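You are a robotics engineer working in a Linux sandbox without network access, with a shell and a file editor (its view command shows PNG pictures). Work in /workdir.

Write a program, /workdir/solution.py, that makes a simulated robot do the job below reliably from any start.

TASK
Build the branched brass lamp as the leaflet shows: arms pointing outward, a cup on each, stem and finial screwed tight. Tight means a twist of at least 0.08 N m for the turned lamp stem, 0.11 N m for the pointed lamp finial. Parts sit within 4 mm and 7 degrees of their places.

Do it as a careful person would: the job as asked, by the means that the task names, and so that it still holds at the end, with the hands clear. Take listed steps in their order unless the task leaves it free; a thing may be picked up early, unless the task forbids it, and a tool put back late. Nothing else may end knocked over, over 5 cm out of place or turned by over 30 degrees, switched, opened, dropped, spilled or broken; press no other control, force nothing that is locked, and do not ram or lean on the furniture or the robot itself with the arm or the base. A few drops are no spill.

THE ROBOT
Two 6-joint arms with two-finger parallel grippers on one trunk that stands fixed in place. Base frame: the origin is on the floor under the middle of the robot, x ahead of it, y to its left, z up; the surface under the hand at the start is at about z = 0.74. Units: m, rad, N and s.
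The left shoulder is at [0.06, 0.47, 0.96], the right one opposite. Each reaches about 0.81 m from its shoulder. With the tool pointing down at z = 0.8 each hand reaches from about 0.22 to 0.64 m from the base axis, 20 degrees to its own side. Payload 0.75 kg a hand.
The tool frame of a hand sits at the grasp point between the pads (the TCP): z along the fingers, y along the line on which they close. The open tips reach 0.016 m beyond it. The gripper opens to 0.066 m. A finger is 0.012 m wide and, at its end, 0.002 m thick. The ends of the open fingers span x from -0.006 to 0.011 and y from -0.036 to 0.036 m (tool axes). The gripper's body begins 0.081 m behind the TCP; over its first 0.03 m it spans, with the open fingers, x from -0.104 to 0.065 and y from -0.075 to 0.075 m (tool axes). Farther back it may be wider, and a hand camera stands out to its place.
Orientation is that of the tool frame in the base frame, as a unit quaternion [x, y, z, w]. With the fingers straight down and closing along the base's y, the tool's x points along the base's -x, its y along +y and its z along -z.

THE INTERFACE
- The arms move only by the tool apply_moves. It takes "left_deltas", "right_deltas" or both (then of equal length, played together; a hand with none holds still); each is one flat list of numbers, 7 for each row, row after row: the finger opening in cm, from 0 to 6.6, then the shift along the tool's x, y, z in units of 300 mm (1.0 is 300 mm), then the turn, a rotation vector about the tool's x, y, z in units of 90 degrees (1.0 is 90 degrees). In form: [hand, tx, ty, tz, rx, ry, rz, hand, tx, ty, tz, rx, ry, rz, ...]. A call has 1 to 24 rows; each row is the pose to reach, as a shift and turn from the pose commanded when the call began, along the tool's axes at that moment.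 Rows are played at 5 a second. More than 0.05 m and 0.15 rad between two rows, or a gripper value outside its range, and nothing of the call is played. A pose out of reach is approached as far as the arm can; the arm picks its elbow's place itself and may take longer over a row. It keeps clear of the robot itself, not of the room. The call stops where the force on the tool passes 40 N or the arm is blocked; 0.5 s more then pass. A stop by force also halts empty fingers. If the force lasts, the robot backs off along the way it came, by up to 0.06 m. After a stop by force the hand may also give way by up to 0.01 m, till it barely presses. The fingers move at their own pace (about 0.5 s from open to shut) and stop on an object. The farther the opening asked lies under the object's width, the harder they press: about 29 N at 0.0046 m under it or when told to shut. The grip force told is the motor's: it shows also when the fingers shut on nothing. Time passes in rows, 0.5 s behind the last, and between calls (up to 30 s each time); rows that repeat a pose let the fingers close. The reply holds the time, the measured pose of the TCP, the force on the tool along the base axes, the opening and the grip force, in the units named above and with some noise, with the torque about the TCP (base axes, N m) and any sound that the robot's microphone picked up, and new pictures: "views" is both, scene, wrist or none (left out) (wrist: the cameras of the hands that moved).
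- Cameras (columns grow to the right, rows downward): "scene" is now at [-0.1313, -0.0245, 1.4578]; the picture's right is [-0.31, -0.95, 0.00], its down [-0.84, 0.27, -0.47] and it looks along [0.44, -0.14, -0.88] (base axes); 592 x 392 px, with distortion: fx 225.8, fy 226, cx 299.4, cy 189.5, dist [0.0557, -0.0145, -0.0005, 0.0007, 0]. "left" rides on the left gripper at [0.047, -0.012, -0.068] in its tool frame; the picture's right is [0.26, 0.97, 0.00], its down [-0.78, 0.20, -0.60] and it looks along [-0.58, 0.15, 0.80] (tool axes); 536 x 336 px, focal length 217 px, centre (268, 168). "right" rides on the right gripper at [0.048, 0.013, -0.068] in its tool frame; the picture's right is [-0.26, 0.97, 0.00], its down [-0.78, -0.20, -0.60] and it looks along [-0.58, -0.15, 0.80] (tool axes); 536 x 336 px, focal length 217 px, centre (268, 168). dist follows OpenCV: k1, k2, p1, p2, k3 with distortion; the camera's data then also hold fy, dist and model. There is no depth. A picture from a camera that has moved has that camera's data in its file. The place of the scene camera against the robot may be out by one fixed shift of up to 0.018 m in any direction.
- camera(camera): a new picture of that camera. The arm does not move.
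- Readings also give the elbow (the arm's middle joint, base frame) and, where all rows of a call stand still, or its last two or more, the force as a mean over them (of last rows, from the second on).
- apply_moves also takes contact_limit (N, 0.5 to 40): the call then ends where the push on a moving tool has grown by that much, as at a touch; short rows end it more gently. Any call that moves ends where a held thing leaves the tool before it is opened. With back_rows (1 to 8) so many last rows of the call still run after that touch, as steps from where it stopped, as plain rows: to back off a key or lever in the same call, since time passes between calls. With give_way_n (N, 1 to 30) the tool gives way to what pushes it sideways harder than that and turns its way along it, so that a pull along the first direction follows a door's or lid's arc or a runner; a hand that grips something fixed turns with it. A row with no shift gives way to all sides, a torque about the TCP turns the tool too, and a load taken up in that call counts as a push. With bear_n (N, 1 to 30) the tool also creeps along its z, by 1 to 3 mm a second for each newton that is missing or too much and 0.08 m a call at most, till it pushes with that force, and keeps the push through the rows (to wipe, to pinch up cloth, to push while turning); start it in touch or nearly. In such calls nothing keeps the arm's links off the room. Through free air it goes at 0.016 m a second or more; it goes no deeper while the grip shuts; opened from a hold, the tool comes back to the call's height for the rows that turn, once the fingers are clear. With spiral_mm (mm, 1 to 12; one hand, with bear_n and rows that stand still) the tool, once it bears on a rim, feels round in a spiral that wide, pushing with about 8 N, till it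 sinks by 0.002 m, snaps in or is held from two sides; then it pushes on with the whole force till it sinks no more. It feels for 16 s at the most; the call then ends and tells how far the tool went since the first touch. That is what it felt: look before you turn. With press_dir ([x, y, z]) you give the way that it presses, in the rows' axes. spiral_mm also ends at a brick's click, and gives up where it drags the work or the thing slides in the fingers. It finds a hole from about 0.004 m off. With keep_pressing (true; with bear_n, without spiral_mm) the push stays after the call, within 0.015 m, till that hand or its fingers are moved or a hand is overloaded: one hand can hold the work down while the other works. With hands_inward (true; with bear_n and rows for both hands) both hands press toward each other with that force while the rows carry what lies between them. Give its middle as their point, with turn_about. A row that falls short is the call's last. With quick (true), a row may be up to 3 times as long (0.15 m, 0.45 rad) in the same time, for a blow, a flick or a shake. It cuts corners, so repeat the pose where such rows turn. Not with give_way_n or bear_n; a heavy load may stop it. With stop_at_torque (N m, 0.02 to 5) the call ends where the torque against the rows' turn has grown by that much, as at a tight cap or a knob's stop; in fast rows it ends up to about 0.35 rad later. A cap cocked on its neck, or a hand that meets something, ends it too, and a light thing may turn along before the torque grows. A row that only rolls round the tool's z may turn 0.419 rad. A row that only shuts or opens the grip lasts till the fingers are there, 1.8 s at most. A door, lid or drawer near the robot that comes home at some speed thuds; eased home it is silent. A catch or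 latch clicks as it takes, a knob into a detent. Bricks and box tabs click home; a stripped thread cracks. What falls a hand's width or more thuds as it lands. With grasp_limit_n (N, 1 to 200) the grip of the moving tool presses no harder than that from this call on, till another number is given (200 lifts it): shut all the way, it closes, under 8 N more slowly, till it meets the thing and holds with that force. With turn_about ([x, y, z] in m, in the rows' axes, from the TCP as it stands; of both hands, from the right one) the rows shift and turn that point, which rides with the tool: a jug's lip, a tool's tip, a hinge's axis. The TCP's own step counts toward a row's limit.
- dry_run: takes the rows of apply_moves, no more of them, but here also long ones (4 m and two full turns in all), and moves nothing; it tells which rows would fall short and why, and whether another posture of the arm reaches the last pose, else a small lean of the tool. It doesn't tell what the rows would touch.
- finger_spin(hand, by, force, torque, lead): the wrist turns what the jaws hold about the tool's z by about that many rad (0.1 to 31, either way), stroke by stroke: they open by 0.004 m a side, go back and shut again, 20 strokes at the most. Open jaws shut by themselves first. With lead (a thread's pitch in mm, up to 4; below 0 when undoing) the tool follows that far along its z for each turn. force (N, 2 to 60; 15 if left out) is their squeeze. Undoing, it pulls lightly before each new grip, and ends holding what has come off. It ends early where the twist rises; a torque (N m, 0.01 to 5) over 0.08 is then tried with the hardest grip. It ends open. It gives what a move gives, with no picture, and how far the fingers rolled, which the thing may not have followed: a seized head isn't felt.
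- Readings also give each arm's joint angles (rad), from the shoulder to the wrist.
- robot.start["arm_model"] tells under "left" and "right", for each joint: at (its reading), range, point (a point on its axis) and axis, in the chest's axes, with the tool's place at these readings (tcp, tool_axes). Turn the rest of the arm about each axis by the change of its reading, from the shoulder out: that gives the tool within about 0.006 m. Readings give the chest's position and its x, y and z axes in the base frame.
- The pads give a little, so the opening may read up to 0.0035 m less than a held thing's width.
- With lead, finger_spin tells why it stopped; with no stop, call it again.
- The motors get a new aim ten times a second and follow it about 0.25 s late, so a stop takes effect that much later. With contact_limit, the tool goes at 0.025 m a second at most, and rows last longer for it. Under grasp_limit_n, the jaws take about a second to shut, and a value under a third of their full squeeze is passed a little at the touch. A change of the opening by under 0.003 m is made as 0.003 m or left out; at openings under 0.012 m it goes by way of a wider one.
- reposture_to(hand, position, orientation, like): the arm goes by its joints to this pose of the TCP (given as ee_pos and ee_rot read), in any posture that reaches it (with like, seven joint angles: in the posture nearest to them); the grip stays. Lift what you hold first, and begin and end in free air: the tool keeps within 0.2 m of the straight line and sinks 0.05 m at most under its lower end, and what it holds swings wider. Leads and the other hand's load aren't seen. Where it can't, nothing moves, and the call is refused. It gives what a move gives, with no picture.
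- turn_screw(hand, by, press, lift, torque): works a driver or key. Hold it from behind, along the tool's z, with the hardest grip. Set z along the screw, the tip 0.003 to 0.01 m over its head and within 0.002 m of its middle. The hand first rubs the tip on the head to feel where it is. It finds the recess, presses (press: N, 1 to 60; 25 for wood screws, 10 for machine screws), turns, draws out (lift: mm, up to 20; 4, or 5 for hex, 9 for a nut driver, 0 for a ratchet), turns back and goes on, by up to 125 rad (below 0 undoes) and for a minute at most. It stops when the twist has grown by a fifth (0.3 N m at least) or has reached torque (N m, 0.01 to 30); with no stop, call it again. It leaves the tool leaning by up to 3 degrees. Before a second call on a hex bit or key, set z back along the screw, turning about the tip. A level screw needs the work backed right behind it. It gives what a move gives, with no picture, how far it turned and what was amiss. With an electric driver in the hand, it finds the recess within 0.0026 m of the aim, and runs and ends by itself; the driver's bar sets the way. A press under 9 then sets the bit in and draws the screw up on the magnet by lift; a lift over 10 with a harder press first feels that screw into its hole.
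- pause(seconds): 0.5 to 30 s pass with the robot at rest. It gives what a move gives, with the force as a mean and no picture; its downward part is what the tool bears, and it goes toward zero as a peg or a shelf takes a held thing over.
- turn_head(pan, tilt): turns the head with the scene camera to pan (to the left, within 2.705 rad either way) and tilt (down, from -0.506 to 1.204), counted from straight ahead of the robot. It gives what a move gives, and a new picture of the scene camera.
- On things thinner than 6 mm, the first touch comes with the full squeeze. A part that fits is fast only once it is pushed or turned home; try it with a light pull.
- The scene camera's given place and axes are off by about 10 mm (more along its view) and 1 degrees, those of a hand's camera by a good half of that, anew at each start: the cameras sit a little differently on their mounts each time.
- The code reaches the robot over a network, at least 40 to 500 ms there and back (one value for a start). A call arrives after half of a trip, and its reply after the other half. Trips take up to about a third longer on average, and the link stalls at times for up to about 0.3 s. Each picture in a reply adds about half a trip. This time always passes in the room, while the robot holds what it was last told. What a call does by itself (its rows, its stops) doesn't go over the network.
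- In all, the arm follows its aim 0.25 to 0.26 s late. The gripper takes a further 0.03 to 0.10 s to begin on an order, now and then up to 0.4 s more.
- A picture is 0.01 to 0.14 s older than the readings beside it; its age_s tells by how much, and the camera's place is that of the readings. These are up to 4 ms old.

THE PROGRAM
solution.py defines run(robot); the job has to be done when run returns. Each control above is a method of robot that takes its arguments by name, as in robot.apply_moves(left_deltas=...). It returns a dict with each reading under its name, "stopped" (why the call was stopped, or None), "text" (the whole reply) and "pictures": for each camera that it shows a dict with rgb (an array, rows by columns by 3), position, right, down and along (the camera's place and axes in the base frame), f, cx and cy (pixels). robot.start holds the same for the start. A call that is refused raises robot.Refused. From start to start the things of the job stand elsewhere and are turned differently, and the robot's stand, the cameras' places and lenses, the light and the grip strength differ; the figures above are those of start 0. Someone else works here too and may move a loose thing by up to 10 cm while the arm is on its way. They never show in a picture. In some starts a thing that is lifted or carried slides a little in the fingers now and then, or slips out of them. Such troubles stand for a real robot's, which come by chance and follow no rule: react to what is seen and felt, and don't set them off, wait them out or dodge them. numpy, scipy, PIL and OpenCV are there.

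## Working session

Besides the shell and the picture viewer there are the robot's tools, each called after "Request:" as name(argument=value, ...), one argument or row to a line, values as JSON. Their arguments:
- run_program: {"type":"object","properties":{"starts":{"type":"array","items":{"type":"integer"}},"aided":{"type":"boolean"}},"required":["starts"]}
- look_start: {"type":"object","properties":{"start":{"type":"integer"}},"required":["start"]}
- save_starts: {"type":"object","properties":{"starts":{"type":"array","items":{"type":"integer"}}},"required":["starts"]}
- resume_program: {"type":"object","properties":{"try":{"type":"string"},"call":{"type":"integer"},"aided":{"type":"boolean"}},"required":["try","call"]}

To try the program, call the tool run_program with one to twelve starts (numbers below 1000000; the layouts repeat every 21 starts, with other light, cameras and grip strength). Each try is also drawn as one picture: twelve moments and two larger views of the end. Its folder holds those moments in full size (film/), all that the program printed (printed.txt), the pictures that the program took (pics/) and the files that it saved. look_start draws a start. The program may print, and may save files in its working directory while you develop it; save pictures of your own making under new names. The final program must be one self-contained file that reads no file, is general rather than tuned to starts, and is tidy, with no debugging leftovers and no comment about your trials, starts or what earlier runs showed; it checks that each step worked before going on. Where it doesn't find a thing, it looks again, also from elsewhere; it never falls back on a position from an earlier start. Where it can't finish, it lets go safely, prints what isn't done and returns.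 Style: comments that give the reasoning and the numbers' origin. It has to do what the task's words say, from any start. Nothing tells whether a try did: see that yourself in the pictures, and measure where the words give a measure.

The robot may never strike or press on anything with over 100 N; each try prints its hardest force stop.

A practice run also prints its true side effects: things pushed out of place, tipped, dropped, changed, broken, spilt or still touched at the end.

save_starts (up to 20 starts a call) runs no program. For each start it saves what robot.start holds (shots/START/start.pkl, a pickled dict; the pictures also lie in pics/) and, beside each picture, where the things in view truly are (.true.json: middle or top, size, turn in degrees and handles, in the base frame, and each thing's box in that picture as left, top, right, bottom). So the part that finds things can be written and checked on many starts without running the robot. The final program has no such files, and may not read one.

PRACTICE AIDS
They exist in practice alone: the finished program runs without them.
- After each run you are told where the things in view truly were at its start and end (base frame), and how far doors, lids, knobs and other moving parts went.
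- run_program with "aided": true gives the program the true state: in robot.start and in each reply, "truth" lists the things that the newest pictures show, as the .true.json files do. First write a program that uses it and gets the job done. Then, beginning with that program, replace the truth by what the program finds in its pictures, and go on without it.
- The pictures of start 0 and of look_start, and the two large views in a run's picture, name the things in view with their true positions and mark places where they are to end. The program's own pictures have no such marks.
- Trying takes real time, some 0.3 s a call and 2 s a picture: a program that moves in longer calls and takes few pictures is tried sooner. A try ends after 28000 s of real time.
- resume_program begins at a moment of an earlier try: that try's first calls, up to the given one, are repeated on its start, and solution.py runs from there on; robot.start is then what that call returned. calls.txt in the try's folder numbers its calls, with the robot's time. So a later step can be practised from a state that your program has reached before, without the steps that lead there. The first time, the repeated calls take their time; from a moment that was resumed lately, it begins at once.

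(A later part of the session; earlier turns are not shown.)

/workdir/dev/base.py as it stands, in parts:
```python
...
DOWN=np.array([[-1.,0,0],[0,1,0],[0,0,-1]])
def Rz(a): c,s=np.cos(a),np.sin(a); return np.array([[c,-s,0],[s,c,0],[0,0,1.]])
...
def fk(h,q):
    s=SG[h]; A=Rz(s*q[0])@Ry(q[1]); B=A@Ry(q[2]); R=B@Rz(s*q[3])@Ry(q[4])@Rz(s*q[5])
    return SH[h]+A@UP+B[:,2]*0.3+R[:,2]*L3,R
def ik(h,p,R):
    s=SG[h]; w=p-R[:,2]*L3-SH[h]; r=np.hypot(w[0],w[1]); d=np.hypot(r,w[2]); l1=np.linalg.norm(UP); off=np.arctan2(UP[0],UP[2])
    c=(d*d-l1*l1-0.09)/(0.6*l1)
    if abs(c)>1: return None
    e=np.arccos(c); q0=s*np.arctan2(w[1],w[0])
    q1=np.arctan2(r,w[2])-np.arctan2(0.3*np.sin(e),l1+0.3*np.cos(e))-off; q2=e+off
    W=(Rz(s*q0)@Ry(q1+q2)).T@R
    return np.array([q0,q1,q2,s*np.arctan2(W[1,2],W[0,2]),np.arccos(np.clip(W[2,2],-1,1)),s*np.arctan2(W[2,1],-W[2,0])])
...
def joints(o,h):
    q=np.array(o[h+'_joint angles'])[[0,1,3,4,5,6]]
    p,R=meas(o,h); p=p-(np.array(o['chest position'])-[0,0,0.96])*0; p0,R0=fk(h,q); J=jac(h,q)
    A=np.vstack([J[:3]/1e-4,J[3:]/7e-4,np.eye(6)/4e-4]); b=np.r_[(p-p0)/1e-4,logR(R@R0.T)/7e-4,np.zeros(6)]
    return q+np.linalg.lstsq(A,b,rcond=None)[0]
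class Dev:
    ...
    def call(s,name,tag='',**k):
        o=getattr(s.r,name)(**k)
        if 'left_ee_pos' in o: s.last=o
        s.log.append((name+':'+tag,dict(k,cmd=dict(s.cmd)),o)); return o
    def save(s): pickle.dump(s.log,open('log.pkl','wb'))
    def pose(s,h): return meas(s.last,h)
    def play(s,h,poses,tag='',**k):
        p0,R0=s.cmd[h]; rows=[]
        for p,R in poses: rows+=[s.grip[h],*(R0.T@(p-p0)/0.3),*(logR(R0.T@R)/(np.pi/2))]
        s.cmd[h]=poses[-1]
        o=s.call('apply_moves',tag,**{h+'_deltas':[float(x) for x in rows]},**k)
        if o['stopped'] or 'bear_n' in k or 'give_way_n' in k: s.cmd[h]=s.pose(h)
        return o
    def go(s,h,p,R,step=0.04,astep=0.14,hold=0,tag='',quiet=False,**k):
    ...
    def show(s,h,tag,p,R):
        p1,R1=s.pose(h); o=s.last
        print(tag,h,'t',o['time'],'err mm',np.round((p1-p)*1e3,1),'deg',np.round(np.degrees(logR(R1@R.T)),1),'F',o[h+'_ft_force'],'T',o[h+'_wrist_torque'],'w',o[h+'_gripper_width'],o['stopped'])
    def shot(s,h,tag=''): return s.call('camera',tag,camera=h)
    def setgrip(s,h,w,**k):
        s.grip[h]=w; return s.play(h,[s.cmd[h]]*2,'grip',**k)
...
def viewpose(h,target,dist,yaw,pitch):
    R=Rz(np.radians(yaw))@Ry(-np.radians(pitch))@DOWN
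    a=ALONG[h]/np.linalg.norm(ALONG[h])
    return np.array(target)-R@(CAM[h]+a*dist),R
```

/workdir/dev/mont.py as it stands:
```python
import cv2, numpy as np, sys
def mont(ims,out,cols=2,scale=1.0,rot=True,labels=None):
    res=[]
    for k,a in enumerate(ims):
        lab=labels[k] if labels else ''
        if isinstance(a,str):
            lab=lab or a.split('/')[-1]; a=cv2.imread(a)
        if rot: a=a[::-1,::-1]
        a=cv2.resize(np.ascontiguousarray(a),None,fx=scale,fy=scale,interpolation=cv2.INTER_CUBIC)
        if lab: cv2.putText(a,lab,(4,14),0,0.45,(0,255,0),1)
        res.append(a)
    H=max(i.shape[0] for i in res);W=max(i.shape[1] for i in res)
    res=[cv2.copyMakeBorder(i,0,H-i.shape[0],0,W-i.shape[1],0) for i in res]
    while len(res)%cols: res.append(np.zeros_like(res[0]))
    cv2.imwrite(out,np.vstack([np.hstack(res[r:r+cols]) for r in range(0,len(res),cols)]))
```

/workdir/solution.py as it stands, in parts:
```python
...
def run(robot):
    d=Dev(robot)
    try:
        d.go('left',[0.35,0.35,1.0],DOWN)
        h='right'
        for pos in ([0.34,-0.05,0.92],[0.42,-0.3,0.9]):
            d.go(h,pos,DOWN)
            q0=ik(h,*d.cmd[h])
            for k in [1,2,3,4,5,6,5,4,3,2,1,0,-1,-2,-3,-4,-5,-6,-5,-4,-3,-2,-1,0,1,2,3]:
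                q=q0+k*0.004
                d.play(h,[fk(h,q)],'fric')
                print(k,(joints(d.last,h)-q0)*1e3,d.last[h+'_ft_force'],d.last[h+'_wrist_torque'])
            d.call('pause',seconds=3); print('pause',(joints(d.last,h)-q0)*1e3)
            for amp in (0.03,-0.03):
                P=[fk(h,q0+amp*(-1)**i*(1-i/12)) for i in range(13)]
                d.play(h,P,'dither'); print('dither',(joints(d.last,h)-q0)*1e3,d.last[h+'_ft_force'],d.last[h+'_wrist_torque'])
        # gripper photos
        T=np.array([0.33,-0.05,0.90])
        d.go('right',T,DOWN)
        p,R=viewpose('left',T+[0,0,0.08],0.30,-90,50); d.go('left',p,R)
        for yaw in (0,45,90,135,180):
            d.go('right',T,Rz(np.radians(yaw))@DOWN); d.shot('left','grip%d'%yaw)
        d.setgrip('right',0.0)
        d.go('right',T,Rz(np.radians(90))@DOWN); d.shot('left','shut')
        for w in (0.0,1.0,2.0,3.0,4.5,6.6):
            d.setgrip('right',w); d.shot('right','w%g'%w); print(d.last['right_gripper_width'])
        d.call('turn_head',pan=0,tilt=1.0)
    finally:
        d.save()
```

```bash
cd /workdir; head -30 runs/003_start0/printed.txt
```

```text
 left t 1.9 err mm [-0.1 -1.7 -2.9] deg [0.  0.7 0.2] F [5.7, -2.3, 1.8] T [0.13, 0.13, 0.05] w 0.0659 None
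 right t 3.8 err mm [-0.6  1.2  7.5] deg [ 0.3  0.  -0.2] F [0.2, 0.4, 3.2] T [-0.15, 0.03, 0.0] w 0.0659 None
1 [ 1.1557 -3.9419 -5.6605  3.2205  5.4008  3.5291] [0.4, 1.1, 3.0] [-0.16, 0.02, 0.0]
2 [ 3.5631  2.3362 -2.1197  8.7892  7.437   5.3512] [-0.3, -0.9, 0.9] [0.09, -0.13, 0.03]
3 [ 8.2878  3.6233  3.7224 14.2     9.4384  7.7429] [0.6, 0.6, 1.7] [0.0, -0.05, 0.02]
4 [12.0739  9.3427  6.2988 17.1865 14.7437 14.7803] [0.2, -0.9, 1.4] [0.06, -0.1, -0.02]
5 [16.6919  9.8984 17.435  22.8902 16.5191 17.3675] [-1.4, -1.6, 1.1] [0.13, -0.08, 0.03]
6 [22.5384 15.422  19.0934 23.6168 21.831  22.5267] [0.7, 1.1, 1.3] [0.08, -0.11, 0.0]
5 [20.5487 15.4114 20.329  23.8238 24.373  19.2846] [-1.6, -1.6, 0.9] [-0.12, -0.01, 0.02]
4 [17.129  15.3921 15.5908 24.3759 24.322  15.4028] [-4.0, -5.8, -1.6] [0.09, -0.01, -0.01]
3 [14.0384 15.0218 13.482  19.148  19.6648 15.4056] [-3.1, -5.3, -0.4] [-0.01, 0.07, 0.0]
2 [10.6558 15.87    6.6073 13.9801 19.4162 14.1   ] [-3.6, -4.3, -1.3] [0.11, -0.01, -0.03]
1 [ 5.7353 15.6607  3.7492 10.1163  9.7743  0.5562] [0.5, -0.2, -1.5] [-0.04, 0.13, -0.05]
0 [ 1.7776 16.0992  0.2537  7.3946  7.8677 -1.7893] [-1.8, -2.9, -2.3] [0.05, 0.13, -0.06]
-1 [-3.6159 16.2414 -5.4708  4.9401  4.1468 -6.7563] [0.5, 2.5, -1.8] [-0.17, 0.17, -0.03]
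-2 [-5.8561 16.2193 -8.7434 -3.1683 -1.3371 -8.8911] [-0.8, 0.1, -2.3] [-0.14, 0.14, -0.02]
-3 [-12.0291  16.1622 -22.3787  -2.8971  -0.7073 -14.1995] [-0.1, 0.0, -2.1] [0.01, 0.05, -0.01]
-4 [-12.5096  13.3741 -22.1837 -10.2594  -3.2454 -15.9519] [1.8, 3.0, -2.3] [-0.09, 0.13, 0.01]
-5 [-16.2572   9.6581 -22.6981 -16.2696 -10.2194 -18.0758] [2.0, 3.4, -3.1] [-0.09, 0.15, -0.03]
-6 [-22.98     3.9478 -22.7847 -18.993  -16.9233 -26.3797] [1.5, 2.4, -2.9] [-0.07, 0.15, -0.01]
-5 [-22.8211   2.5299 -22.7567 -18.7716 -18.4863 -26.3462] [3.0, 4.7, -1.8] [-0.02, -0.04, 0.02]
-4 [-20.5409   3.0149 -22.8066 -12.408  -18.6737 -24.6067] [5.8, 7.7, 0.4] [-0.13, 0.03, 0.04]
-3 [-14.9217   2.7612 -22.836   -9.3613 -11.6724 -20.8516] [3.4, 4.1, -0.5] [0.11, -0.16, 0.04]
-2 [-12.314    2.7515 -14.3646  -5.2864 -10.0458 -15.6603] [2.3, 2.8, -0.1] [0.14, -0.19, 0.03]
-1 [ -8.7823   2.7442  -5.8332  -2.0916  -6.7015 -13.9302] [0.8, 1.1, -0.6] [0.05, -0.14, 0.05]
0 [-5.115   3.0338 -5.6318  2.1594 -3.4114 -1.7362] [2.8, 4.1, 1.4] [0.01, -0.05, 0.07]
1 [ 1.5725  2.7488 -0.9512  3.3913  0.4663  3.6168] [2.0, 3.2, 1.2] [0.07, -0.12, 0.03]
2 [ 4.6522  2.9297 -0.2815  8.5595  7.8373  5.1353] [-0.4, -0.6, 1.0] [0.05, -0.14, 0.02]
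3 [ 6.7677  2.8615 10.2538 13.7511  7.548   5.3802] [1.7, 1.5, 2.3] [-0.08, -0.01, 0.05]
pause [ 7.1856  2.945  10.3964 13.9187  7.5717  5.4741]
```

```bash
cd /workdir; cat > dev/e2.py <<'E'
def run(robot):
    d=Dev(robot); rng=np.random.default_rng(0)
    try:
        d.go('left',[0.35,0.35,1.0],DOWN)
        h='right'
        for pos in ([0.34,-0.05,0.92],):
            d.go(h,pos,DOWN)
            q00=ik(h,*d.cmd[h])
            def rep(tag,q0):
                p,R=fk(h,q0)
                print(tag,np.round((joints(d.last,h)-q0)*1e3,1),np.round((d.pose(h)[0]-p)*1e3,1),d.last[h+'_ft_force'],d.last[h+'_wrist_torque'])
            for rep_ in range(6):
                q0=q00+rng.normal(size=6)*0.005
                A=np.array([0.012,0.025,-0.025,0.012,0.012,0.012])
                P=[fk(h,q0+A*(-1)**i*(1-i/12)) for i in range(13)]
                d.play(h,P,'dither'); rep('fast',q0)
            for rep_ in range(6):
                q0=q00+rng.normal(size=6)*0.005
                P=[fk(h,q0+A*(-1)**(i//2)*(1-(i//2)/10)) for i in range(21)]
                d.play(h,P,'dither'); rep('slow',q0)
            for n in (1,3,8):
              for rep_ in range(6):
                q0=q00+rng.normal(size=6)*0.005
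                B=np.array([0.02,-0.04,0.04,0.02,0.02,0.02])
                P=[fk(h,q0+B)]*3+[fk(h,q0+B*(1-(i+1)/n)) for i in range(n)]
                d.play(h,P,'ramp'); rep('ramp%d'%n,q0)
        # gripper photos
        T=np.array([0.33,-0.05,0.90])
        d.go('right',T,DOWN)
        p,R=viewpose('left',T+[0,0,0.08],0.30,-90,50); d.go('left',p,R)
        for yaw in (0,45,90,135,180):
            d.go('right',T,Rz(np.radians(yaw))@DOWN); d.shot('left','grip%d'%yaw)
        d.setgrip('right',0.0)
        d.go('right',T,Rz(np.radians(90))@DOWN); d.shot('left','shut')
        for w in (0.0,1.0,2.0,3.0,4.5,6.6):
            d.setgrip('right',w); d.shot('right','w%g'%w); print(d.last['right_gripper_width'])
        d.call('turn_head',pan=0,tilt=1.0)
    finally:
        d.save()
E
cat dev/base.py dev/e2.py > solution.py
```

```text
(no output)
```

Request:
run_program(
  starts=[0],
)

```text
start 0: the program ran to its end; ended at 133 s after 60 calls; force stops 0; side effects: none; picture: runs/004_start0/film.png
truly, at the start (base frame, m): brass lamp foot middle [0.445, -0.034, 0.783], turned -77.0 degrees; curved lamp arm middle [0.526, 0.252, 0.773], turned 3.0 degrees; small lamp cup middle [0.426, 0.254, 0.76], turned -87.0 degrees; curved lamp arm middle [0.529, 0.197, 0.773], turned 3.0 degrees; small lamp cup middle [0.429, 0.192, 0.76], turned -87.0 degrees; curved lamp arm middle [0.531, 0.142, 0.773], turned 3.0 degrees; small lamp cup middle [0.432, 0.131, 0.76], turned -87.0 degrees; five-spout lamp dish middle [0.441, -0.259, 0.756], turned -94.0 degrees; turned lamp stem middle [0.543, -0.225, 0.795], turned -94.0 degrees; pointed lamp finial middle [0.538, -0.305, 0.772], turned -94.0 degrees; lamp arm tray middle [0.489, 0.195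, 0.753], turned -87.0 degrees; lamp stem tray middle [0.483, -0.262, 0.748], turned -94.0 degrees
truly, at the end (base frame, m): brass lamp foot middle [0.445, -0.034, 0.783], turned -77.0 degrees; curved lamp arm middle [0.526, 0.252, 0.773], turned 3.0 degrees; small lamp cup middle [0.426, 0.254, 0.76], turned -87.0 degrees; curved lamp arm middle [0.529, 0.197, 0.773], turned 3.0 degrees; small lamp cup middle [0.429, 0.192, 0.76], turned -87.0 degrees; curved lamp arm middle [0.531, 0.142, 0.773], turned 3.0 degrees; small lamp cup middle [0.432, 0.131, 0.76], turned -87.0 degrees; five-spout lamp dish middle [0.441, -0.259, 0.756], turned -94.0 degrees; turned lamp stem middle [0.543, -0.225, 0.795], turned -94.0 degrees; pointed lamp finial middle [0.538, -0.305, 0.772], turned -94.0 degrees; lamp stem tray middle [0.483, -0.262, 0.748], turned -94.0 degrees; lamp arm tray middle [0.489, 0.195, 0.753], turned -87.0 degrees; branched lamp leaflet middle [0.733, -0.008, 0.873], turned -88.0 degrees
, -0.1] [-0.13, 0.16, -0.04]
ramp1 [-0.9 -4.5  0.7  7.5  9.9  2.2] [-2.  -1.1  2.1] [-5.1, -6.7, -0.1] [-0.14, 0.18, -0.01]
ramp1 [-2.1 -4.4  1.8  6.9 13.2  0.2] [-1.9 -2.2  1.6] [-4.8, -7.2, 0.3] [-0.09, 0.16, -0.02]
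ramp1 [-0.5 -5.9  2.5  7.3  9.4  3.3] [-2.2 -1.1  2.1] [-4.2, -6.5, -0.8] [-0.11, 0.15, -0.05]
ramp1 [ 0.4 -1.6 -0.7  3.6  9.3  3.8] [-1.6 -0.9  1. ] [-4.4, -6.7, -0.3] [-0.1, 0.18, -0.03]
ramp3 [ 2.  -5.7  6.6  5.9  4.1  4.3] [-3.  -0.7  0.9] [-4.2, -7.0, -0.6] [-0.1, 0.17, -0.04]
ramp3 [ 3.6 -3.5 -0.3  5.5 12.7  2.6] [-3.7 -0.4  1.9] [-5.0, -6.4, 0.0] [-0.03, 0.13, -0.02]
ramp3 [ 1.4 -6.5  6.3  5.5  8.5  1.9] [-3.2 -1.6  1.4] [-3.8, -6.3, -0.9] [-0.11, 0.17, 0.0]
ramp3 [  1.3 -10.6  11.4   6.9   2.1   2. ] [-3.4 -1.4  2. ] [-4.5, -6.9, -1.1] [-0.13, 0.16, -0.03]
ramp3 [  1.9 -10.4   8.5   4.9   7.4   1.6] [-3.5 -1.6  2.7] [-4.7, -6.9, -0.4] [-0.12, 0.15, -0.01]
ramp3 [ 3.1 -5.5  0.2  6.7 11.3  4.9] [-3.6 -0.2  2.8] [-5.1, -7.2, 0.1] [-0.07, 0.12, -0.01]
ramp8 [ 3.  -5.8  3.8  5.2  7.9  1.9] [-3.4 -0.6  1.9] [-4.7, -7.4, -0.4] [-0.09, 0.15, -0.02]
ramp8 [ 4.1 -4.9  0.3  4.3  7.5  0.9] [-3.1  0.5  2.4] [-2.8, -3.4, 1.4] [-0.09, 0.14, -0.01]
ramp8 [ 4.7 -2.  -2.7  2.9 10.3  4.9] [-3.1  0.5  1.9] [-2.8, -3.7, 1.0] [-0.12, 0.17, -0.06]
ramp8 [ 1.1 -5.9  2.2  7.   9.9 -1.4] [-2.9 -0.8  2.3] [-4.9, -8.6, 0.3] [-0.11, 0.18, 0.0]
ramp8 [ 3.3 -5.2  6.5  2.9  8.2  1.8] [-3.5 -1.4  0.7] [-4.7, -6.9, -0.4] [-0.1, 0.14, -0.01]
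ramp8 [ 4.8 -5.4  5.7  5.1  8.3  6.5] [-4.4 -0.5  1. ] [-5.0, -7.5, -0.6] [-0.12, 0.21, -0.03]
 right t 97.6 err mm [0.8 0.7 4.2] deg [0.5 0.1 0. ] F [2.8, 2.9, 1.8] T [-0.12, 0.18, -0.02] w 0.0659 None
 left t 101.0 err mm [-0.1  2.6  0.2] deg [ 0.1 -0.2  0.2] F [-2.8, 1.5, -0.2] T [0.07, -0.12, 0.06] w 0.0659 None
 right t 102.2 err mm [0.3 0.4 3.1] deg [ 0.5  0.1 -0.1] F [1.8, 2.9, 2.1] T [-0.11, 0.14, -0.03] w 0.0659 None
 right t 104.9 err mm [ 0.4 -0.8  2.6] deg [ 0.2  0.1 -0.4] F [-0.9, -0.5, 0.5] T [-0.06, 0.12, 0.02] w 0.0659 None
 right t 107.5 err mm [-0.3 -0.1  2.7] deg [ 0.2  0.1 -0.5] F [-1.9, -5.4, -0.4] T [0.02, 0.08, -0.03] w 0.0659 None
 right t 110.2 err mm [-0.2 -0.2  2.7] deg [ 0.1 -0.  -0.3] F [0.0, -1.6, 0.2] T [-0.07, 0.09, -0.05] w 0.0659 None
 right t 112.8 err mm [-0.1 -0.3  2.7] deg [ 0.1 -0.  -0.5] F [-0.2, -0.7, 0.9] T [-0.11, 0.12, -0.04] w 0.0659 None
 right t 118.4 err mm [-0.3 -0.1  2.6] deg [ 0.2 -0.   0.1] F [-4.0, -5.9, 0.3] T [0.06, -0.13, 0.0] w 0.0 None
0.0
0.0099
0.0198
0.0301
0.0451
0.0659
```

```bash
cd /workdir; head -32 runs/004_start0/printed.txt; python3 - <<'E'
import sys; sys.path.insert(0,'dev')
from mont import *
import glob
f=sorted(glob.glob('runs/004_start0/pics/*.png'))[3:]
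mont(f[:6],'view/a.png',2,1.5)
mont(f[6:12],'view/b.png',3,1)
E
```

```text
 left t 1.9 err mm [-0.1 -1.7 -2.9] deg [0.  0.7 0.2] F [5.7, -2.3, 1.8] T [0.13, 0.13, 0.05] w 0.0659 None
 right t 3.8 err mm [-0.6  1.2  7.5] deg [ 0.3  0.  -0.2] F [0.2, 0.4, 3.2] T [-0.15, 0.03, 0.0] w 0.0659 None
fast [-2.1 10.4 -1.9  4.3  1.3 -7.3] [ 0.  -0.2 -4.7] [0.3, -1.1, -1.6] [0.03, 0.05, -0.03]
fast [ 0.7  5.3 -3.9  4.2 -1.2 -1.6] [-0.4  1.5 -1.5] [0.9, 2.9, 0.6] [-0.05, 0.03, -0.01]
fast [-1.9 11.3  2.5  3.6  1.1 -2.1] [-0.5 -1.1 -6.5] [-2.0, -2.3, -2.4] [0.07, -0.07, 0.02]
fast [-0.3  7.2 -2.8  3.4  5.9 -3.2] [-0.9 -0.2 -2.9] [-1.6, 0.1, -2.1] [0.12, -0.01, -0.01]
fast [-1.1 11.8  0.7  3.1  1.4 -4.5] [-0.6 -0.7 -6.2] [1.4, 2.1, 0.1] [-0.16, 0.04, -0.01]
fast [ 1.1 12.7  2.2  2.1 -0.6 -1.4] [-1.4 -0.3 -7.1] [0.0, 0.3, -2.1] [0.03, -0.07, 0.0]
slow [-0.5 10.2 -5.5  2.6  3.  -4.1] [-0.   0.5 -3.5] [2.0, 3.7, 0.1] [0.04, 0.01, 0.0]
slow [ 0.3  9.  -3.1  3.5  5.1 -1.5] [-0.9  0.  -3.7] [1.3, 2.1, -1.2] [0.06, 0.03, 0.0]
slow [-1.  10.2 -5.2  3.6  6.  -2.2] [-0.3 -0.1 -3.6] [-1.3, -2.8, -0.6] [0.11, -0.03, 0.02]
slow [-0.2  4.2 -3.5  6.2  2.3 -1.7] [-0.8  0.9 -1.2] [2.5, 4.5, 1.7] [-0.1, 0.12, -0.01]
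slow [-0.1  9.1 -5.2  2.5  6.  -0.1] [-0.4  0.2 -3.1] [1.4, 0.8, -0.9] [0.02, 0.03, -0.04]
slow [ 0.3  8.9 -6.4  4.4  7.5 -2.9] [-0.9  0.4 -2.7] [1.4, 1.9, 0.7] [-0.09, 0.18, -0.05]
ramp1 [ 1.5 -3.9  2.   4.2 12.5  3.7] [-2.8 -1.5  1.3] [-4.7, -5.7, -0.3] [-0.15, 0.2, -0.03]
ramp1 [-0.2 -7.   7.4  4.9  4.3 -1.2] [-2.  -1.6  1.3] [-5.3, -7.1, -0.1] [-0.13, 0.16, -0.04]
ramp1 [-0.9 -4.5  0.7  7.5  9.9  2.2] [-2.  -1.1  2.1] [-5.1, -6.7, -0.1] [-0.14, 0.18, -0.01]
ramp1 [-2.1 -4.4  1.8  6.9 13.2  0.2] [-1.9 -2.2  1.6] [-4.8, -7.2, 0.3] [-0.09, 0.16, -0.02]
ramp1 [-0.5 -5.9  2.5  7.3  9.4  3.3] [-2.2 -1.1  2.1] [-4.2, -6.5, -0.8] [-0.11, 0.15, -0.05]
ramp1 [ 0.4 -1.6 -0.7  3.6  9.3  3.8] [-1.6 -0.9  1. ] [-4.4, -6.7, -0.3] [-0.1, 0.18, -0.03]
ramp3 [ 2.  -5.7  6.6  5.9  4.1  4.3] [-3.  -0.7  0.9] [-4.2, -7.0, -0.6] [-0.1, 0.17, -0.04]
ramp3 [ 3.6 -3.5 -0.3  5.5 12.7  2.6] [-3.7 -0.4  1.9] [-5.0, -6.4, 0.0] [-0.03, 0.13, -0.02]
ramp3 [ 1.4 -6.5  6.3  5.5  8.5  1.9] [-3.2 -1.6  1.4] [-3.8, -6.3, -0.9] [-0.11, 0.17, 0.0]
ramp3 [  1.3 -10.6  11.4   6.9   2.1   2. ] [-3.4 -1.4  2. ] [-4.5, -6.9, -1.1] [-0.13, 0.16, -0.03]
ramp3 [  1.9 -10.4   8.5   4.9   7.4   1.6] [-3.5 -1.6  2.7] [-4.7, -6.9, -0.4] [-0.12, 0.15, -0.01]
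ramp3 [ 3.1 -5.5  0.2  6.7 11.3  4.9] [-3.6 -0.2  2.8] [-5.1, -7.2, 0.1] [-0.07, 0.12, -0.01]
ramp8 [ 3.  -5.8  3.8  5.2  7.9  1.9] [-3.4 -0.6  1.9] [-4.7, -7.4, -0.4] [-0.09, 0.15, -0.02]
ramp8 [ 4.1 -4.9  0.3  4.3  7.5  0.9] [-3.1  0.5  2.4] [-2.8, -3.4, 1.4] [-0.09, 0.14, -0.01]
ramp8 [ 4.7 -2.  -2.7  2.9 10.3  4.9] [-3.1  0.5  1.9] [-2.8, -3.7, 1.0] [-0.12, 0.17, -0.06]
ramp8 [ 1.1 -5.9  2.2  7.   9.9 -1.4] [-2.9 -0.8  2.3] [-4.9, -8.6, 0.3] [-0.11, 0.18, 0.0]
ramp8 [ 3.3 -5.2  6.5  2.9  8.2  1.8] [-3.5 -1.4  0.7] [-4.7, -6.9, -0.4] [-0.1, 0.14, -0.01]
ramp8 [ 4.8 -5.4  5.7  5.1  8.3  6.5] [-4.4 -0.5  1. ] [-5.0, -7.5, -0.6] [-0.12, 0.21, -0.03]
```

View /workdir/view/a.png

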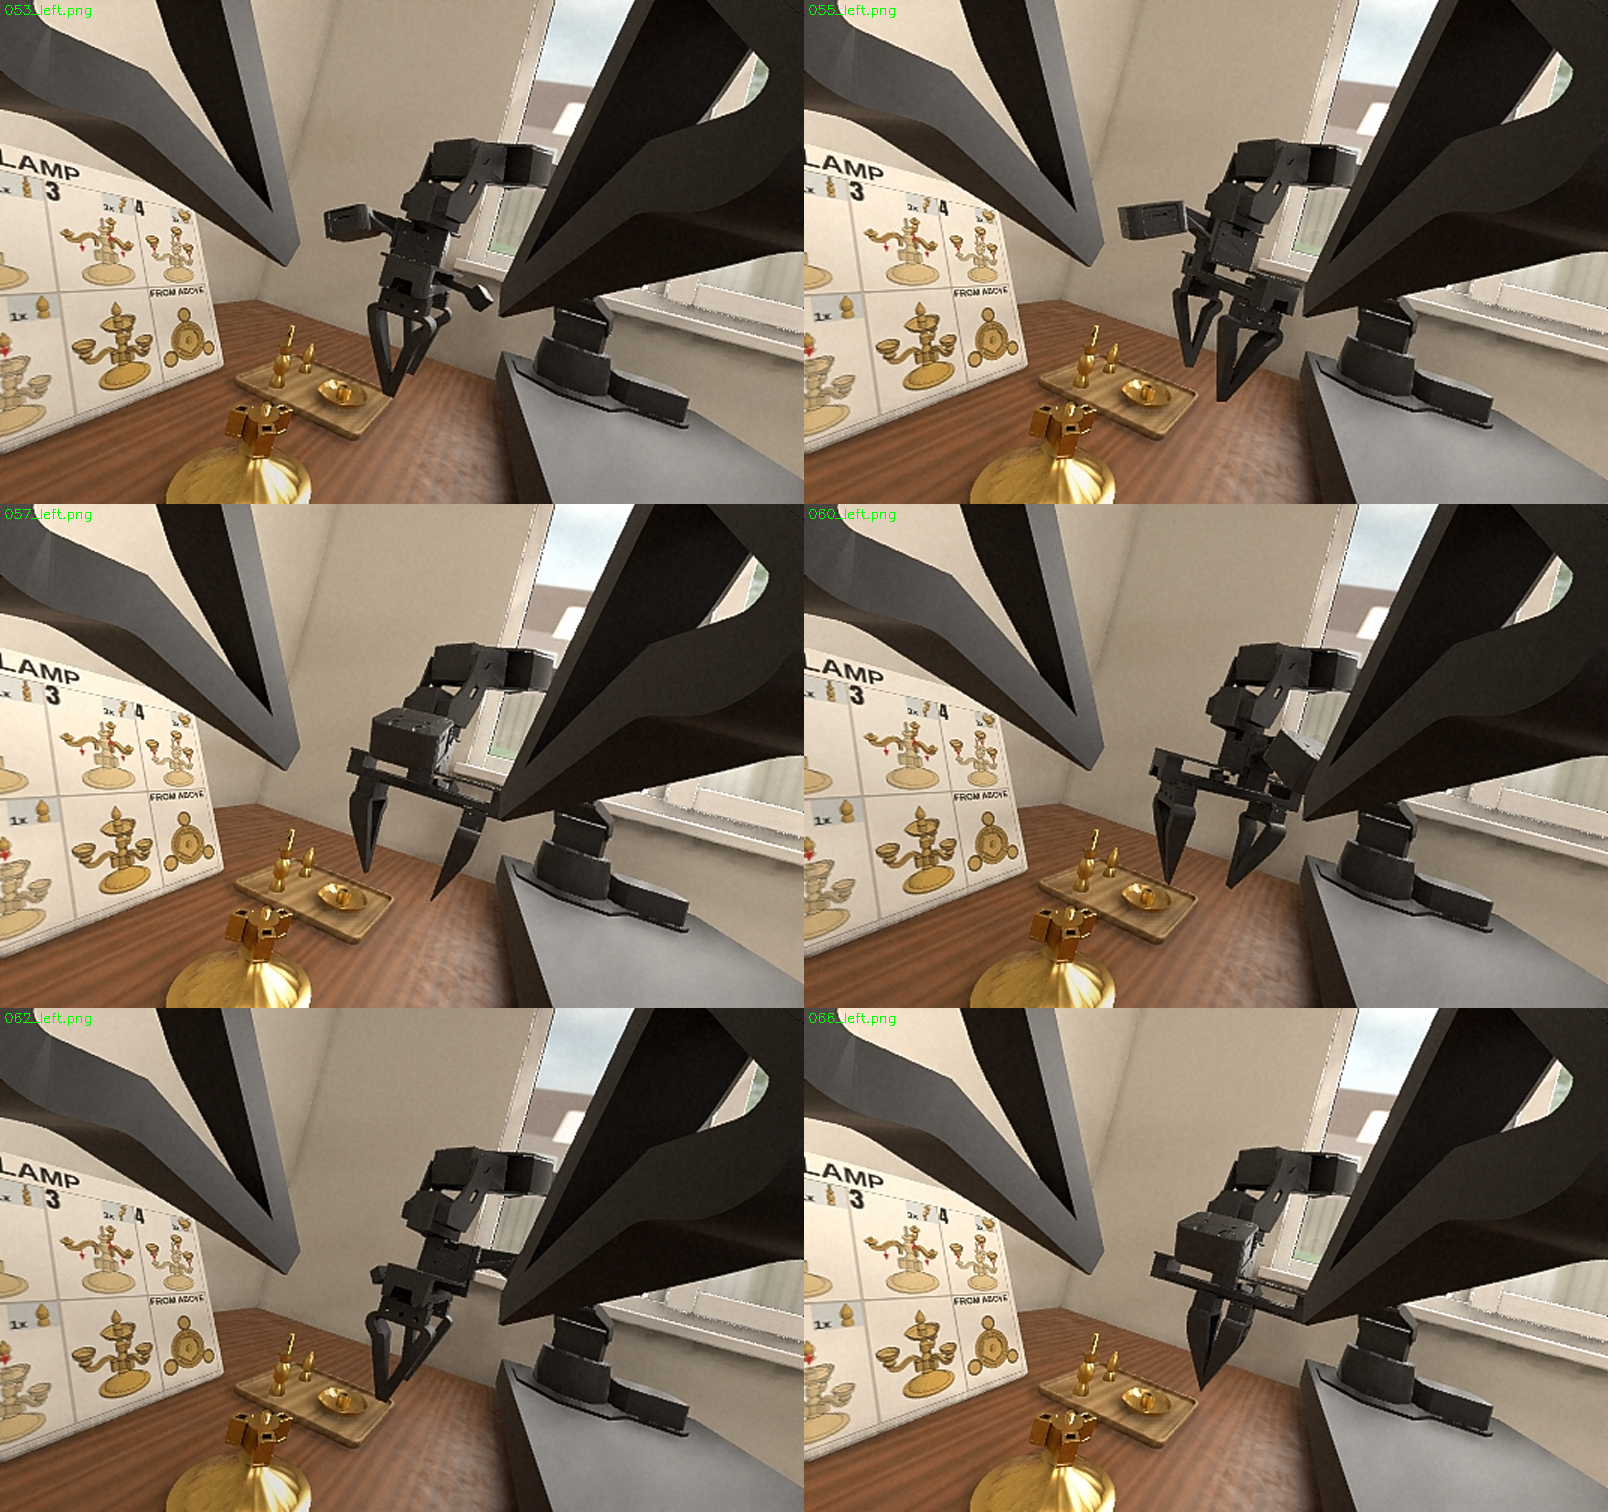

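View /workdir/view/b.png

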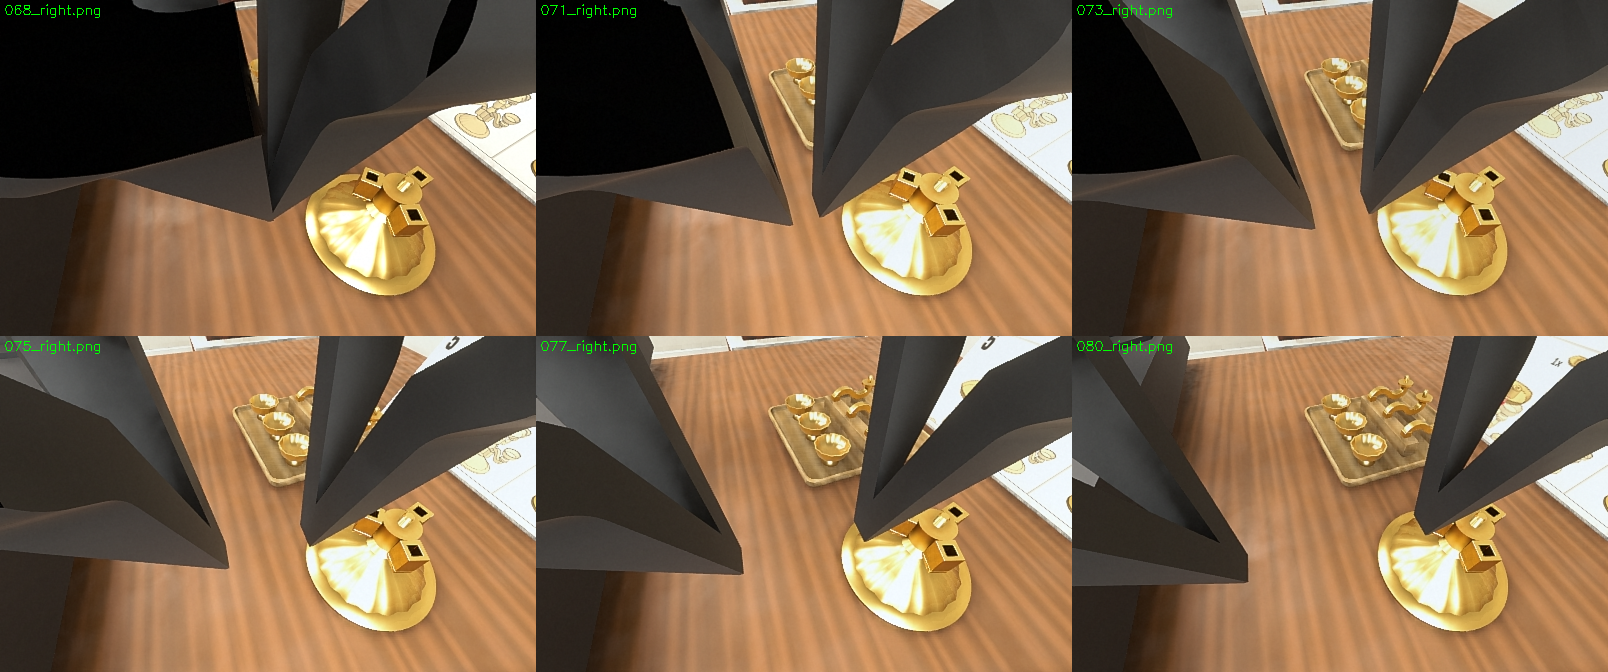

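```bash
cd /workdir; python3 - <<'E'
import sys; sys.path.insert(0,'dev')
from mont import *
out=[]
for f in ['runs/002_start0/pics/033_right.png','runs/002_start0/pics/049_left.png','shots/5/pics/000_left.png','shots/11/pics/000_right.png','shots/3/pics/000_scene.png']:
    a=cv2.imread(f)[:336,:536]; x=np.log(a.astype(np.float32)+12)
    gb=x[...,1]-x[...,0]; rg=x[...,2]-x[...,1]
    g=lambda v,lo,hi: cv2.cvtColor(np.clip((v-lo)/(hi-lo)*255,0,255).astype(np.uint8),cv2.COLOR_GRAY2BGR)
    out+=[a,g(gb,0,1.2),g(gb-rg,-0.4,0.8)]
mont(out,'view/a.png',3,1)
E
```

```text
(no output)
```

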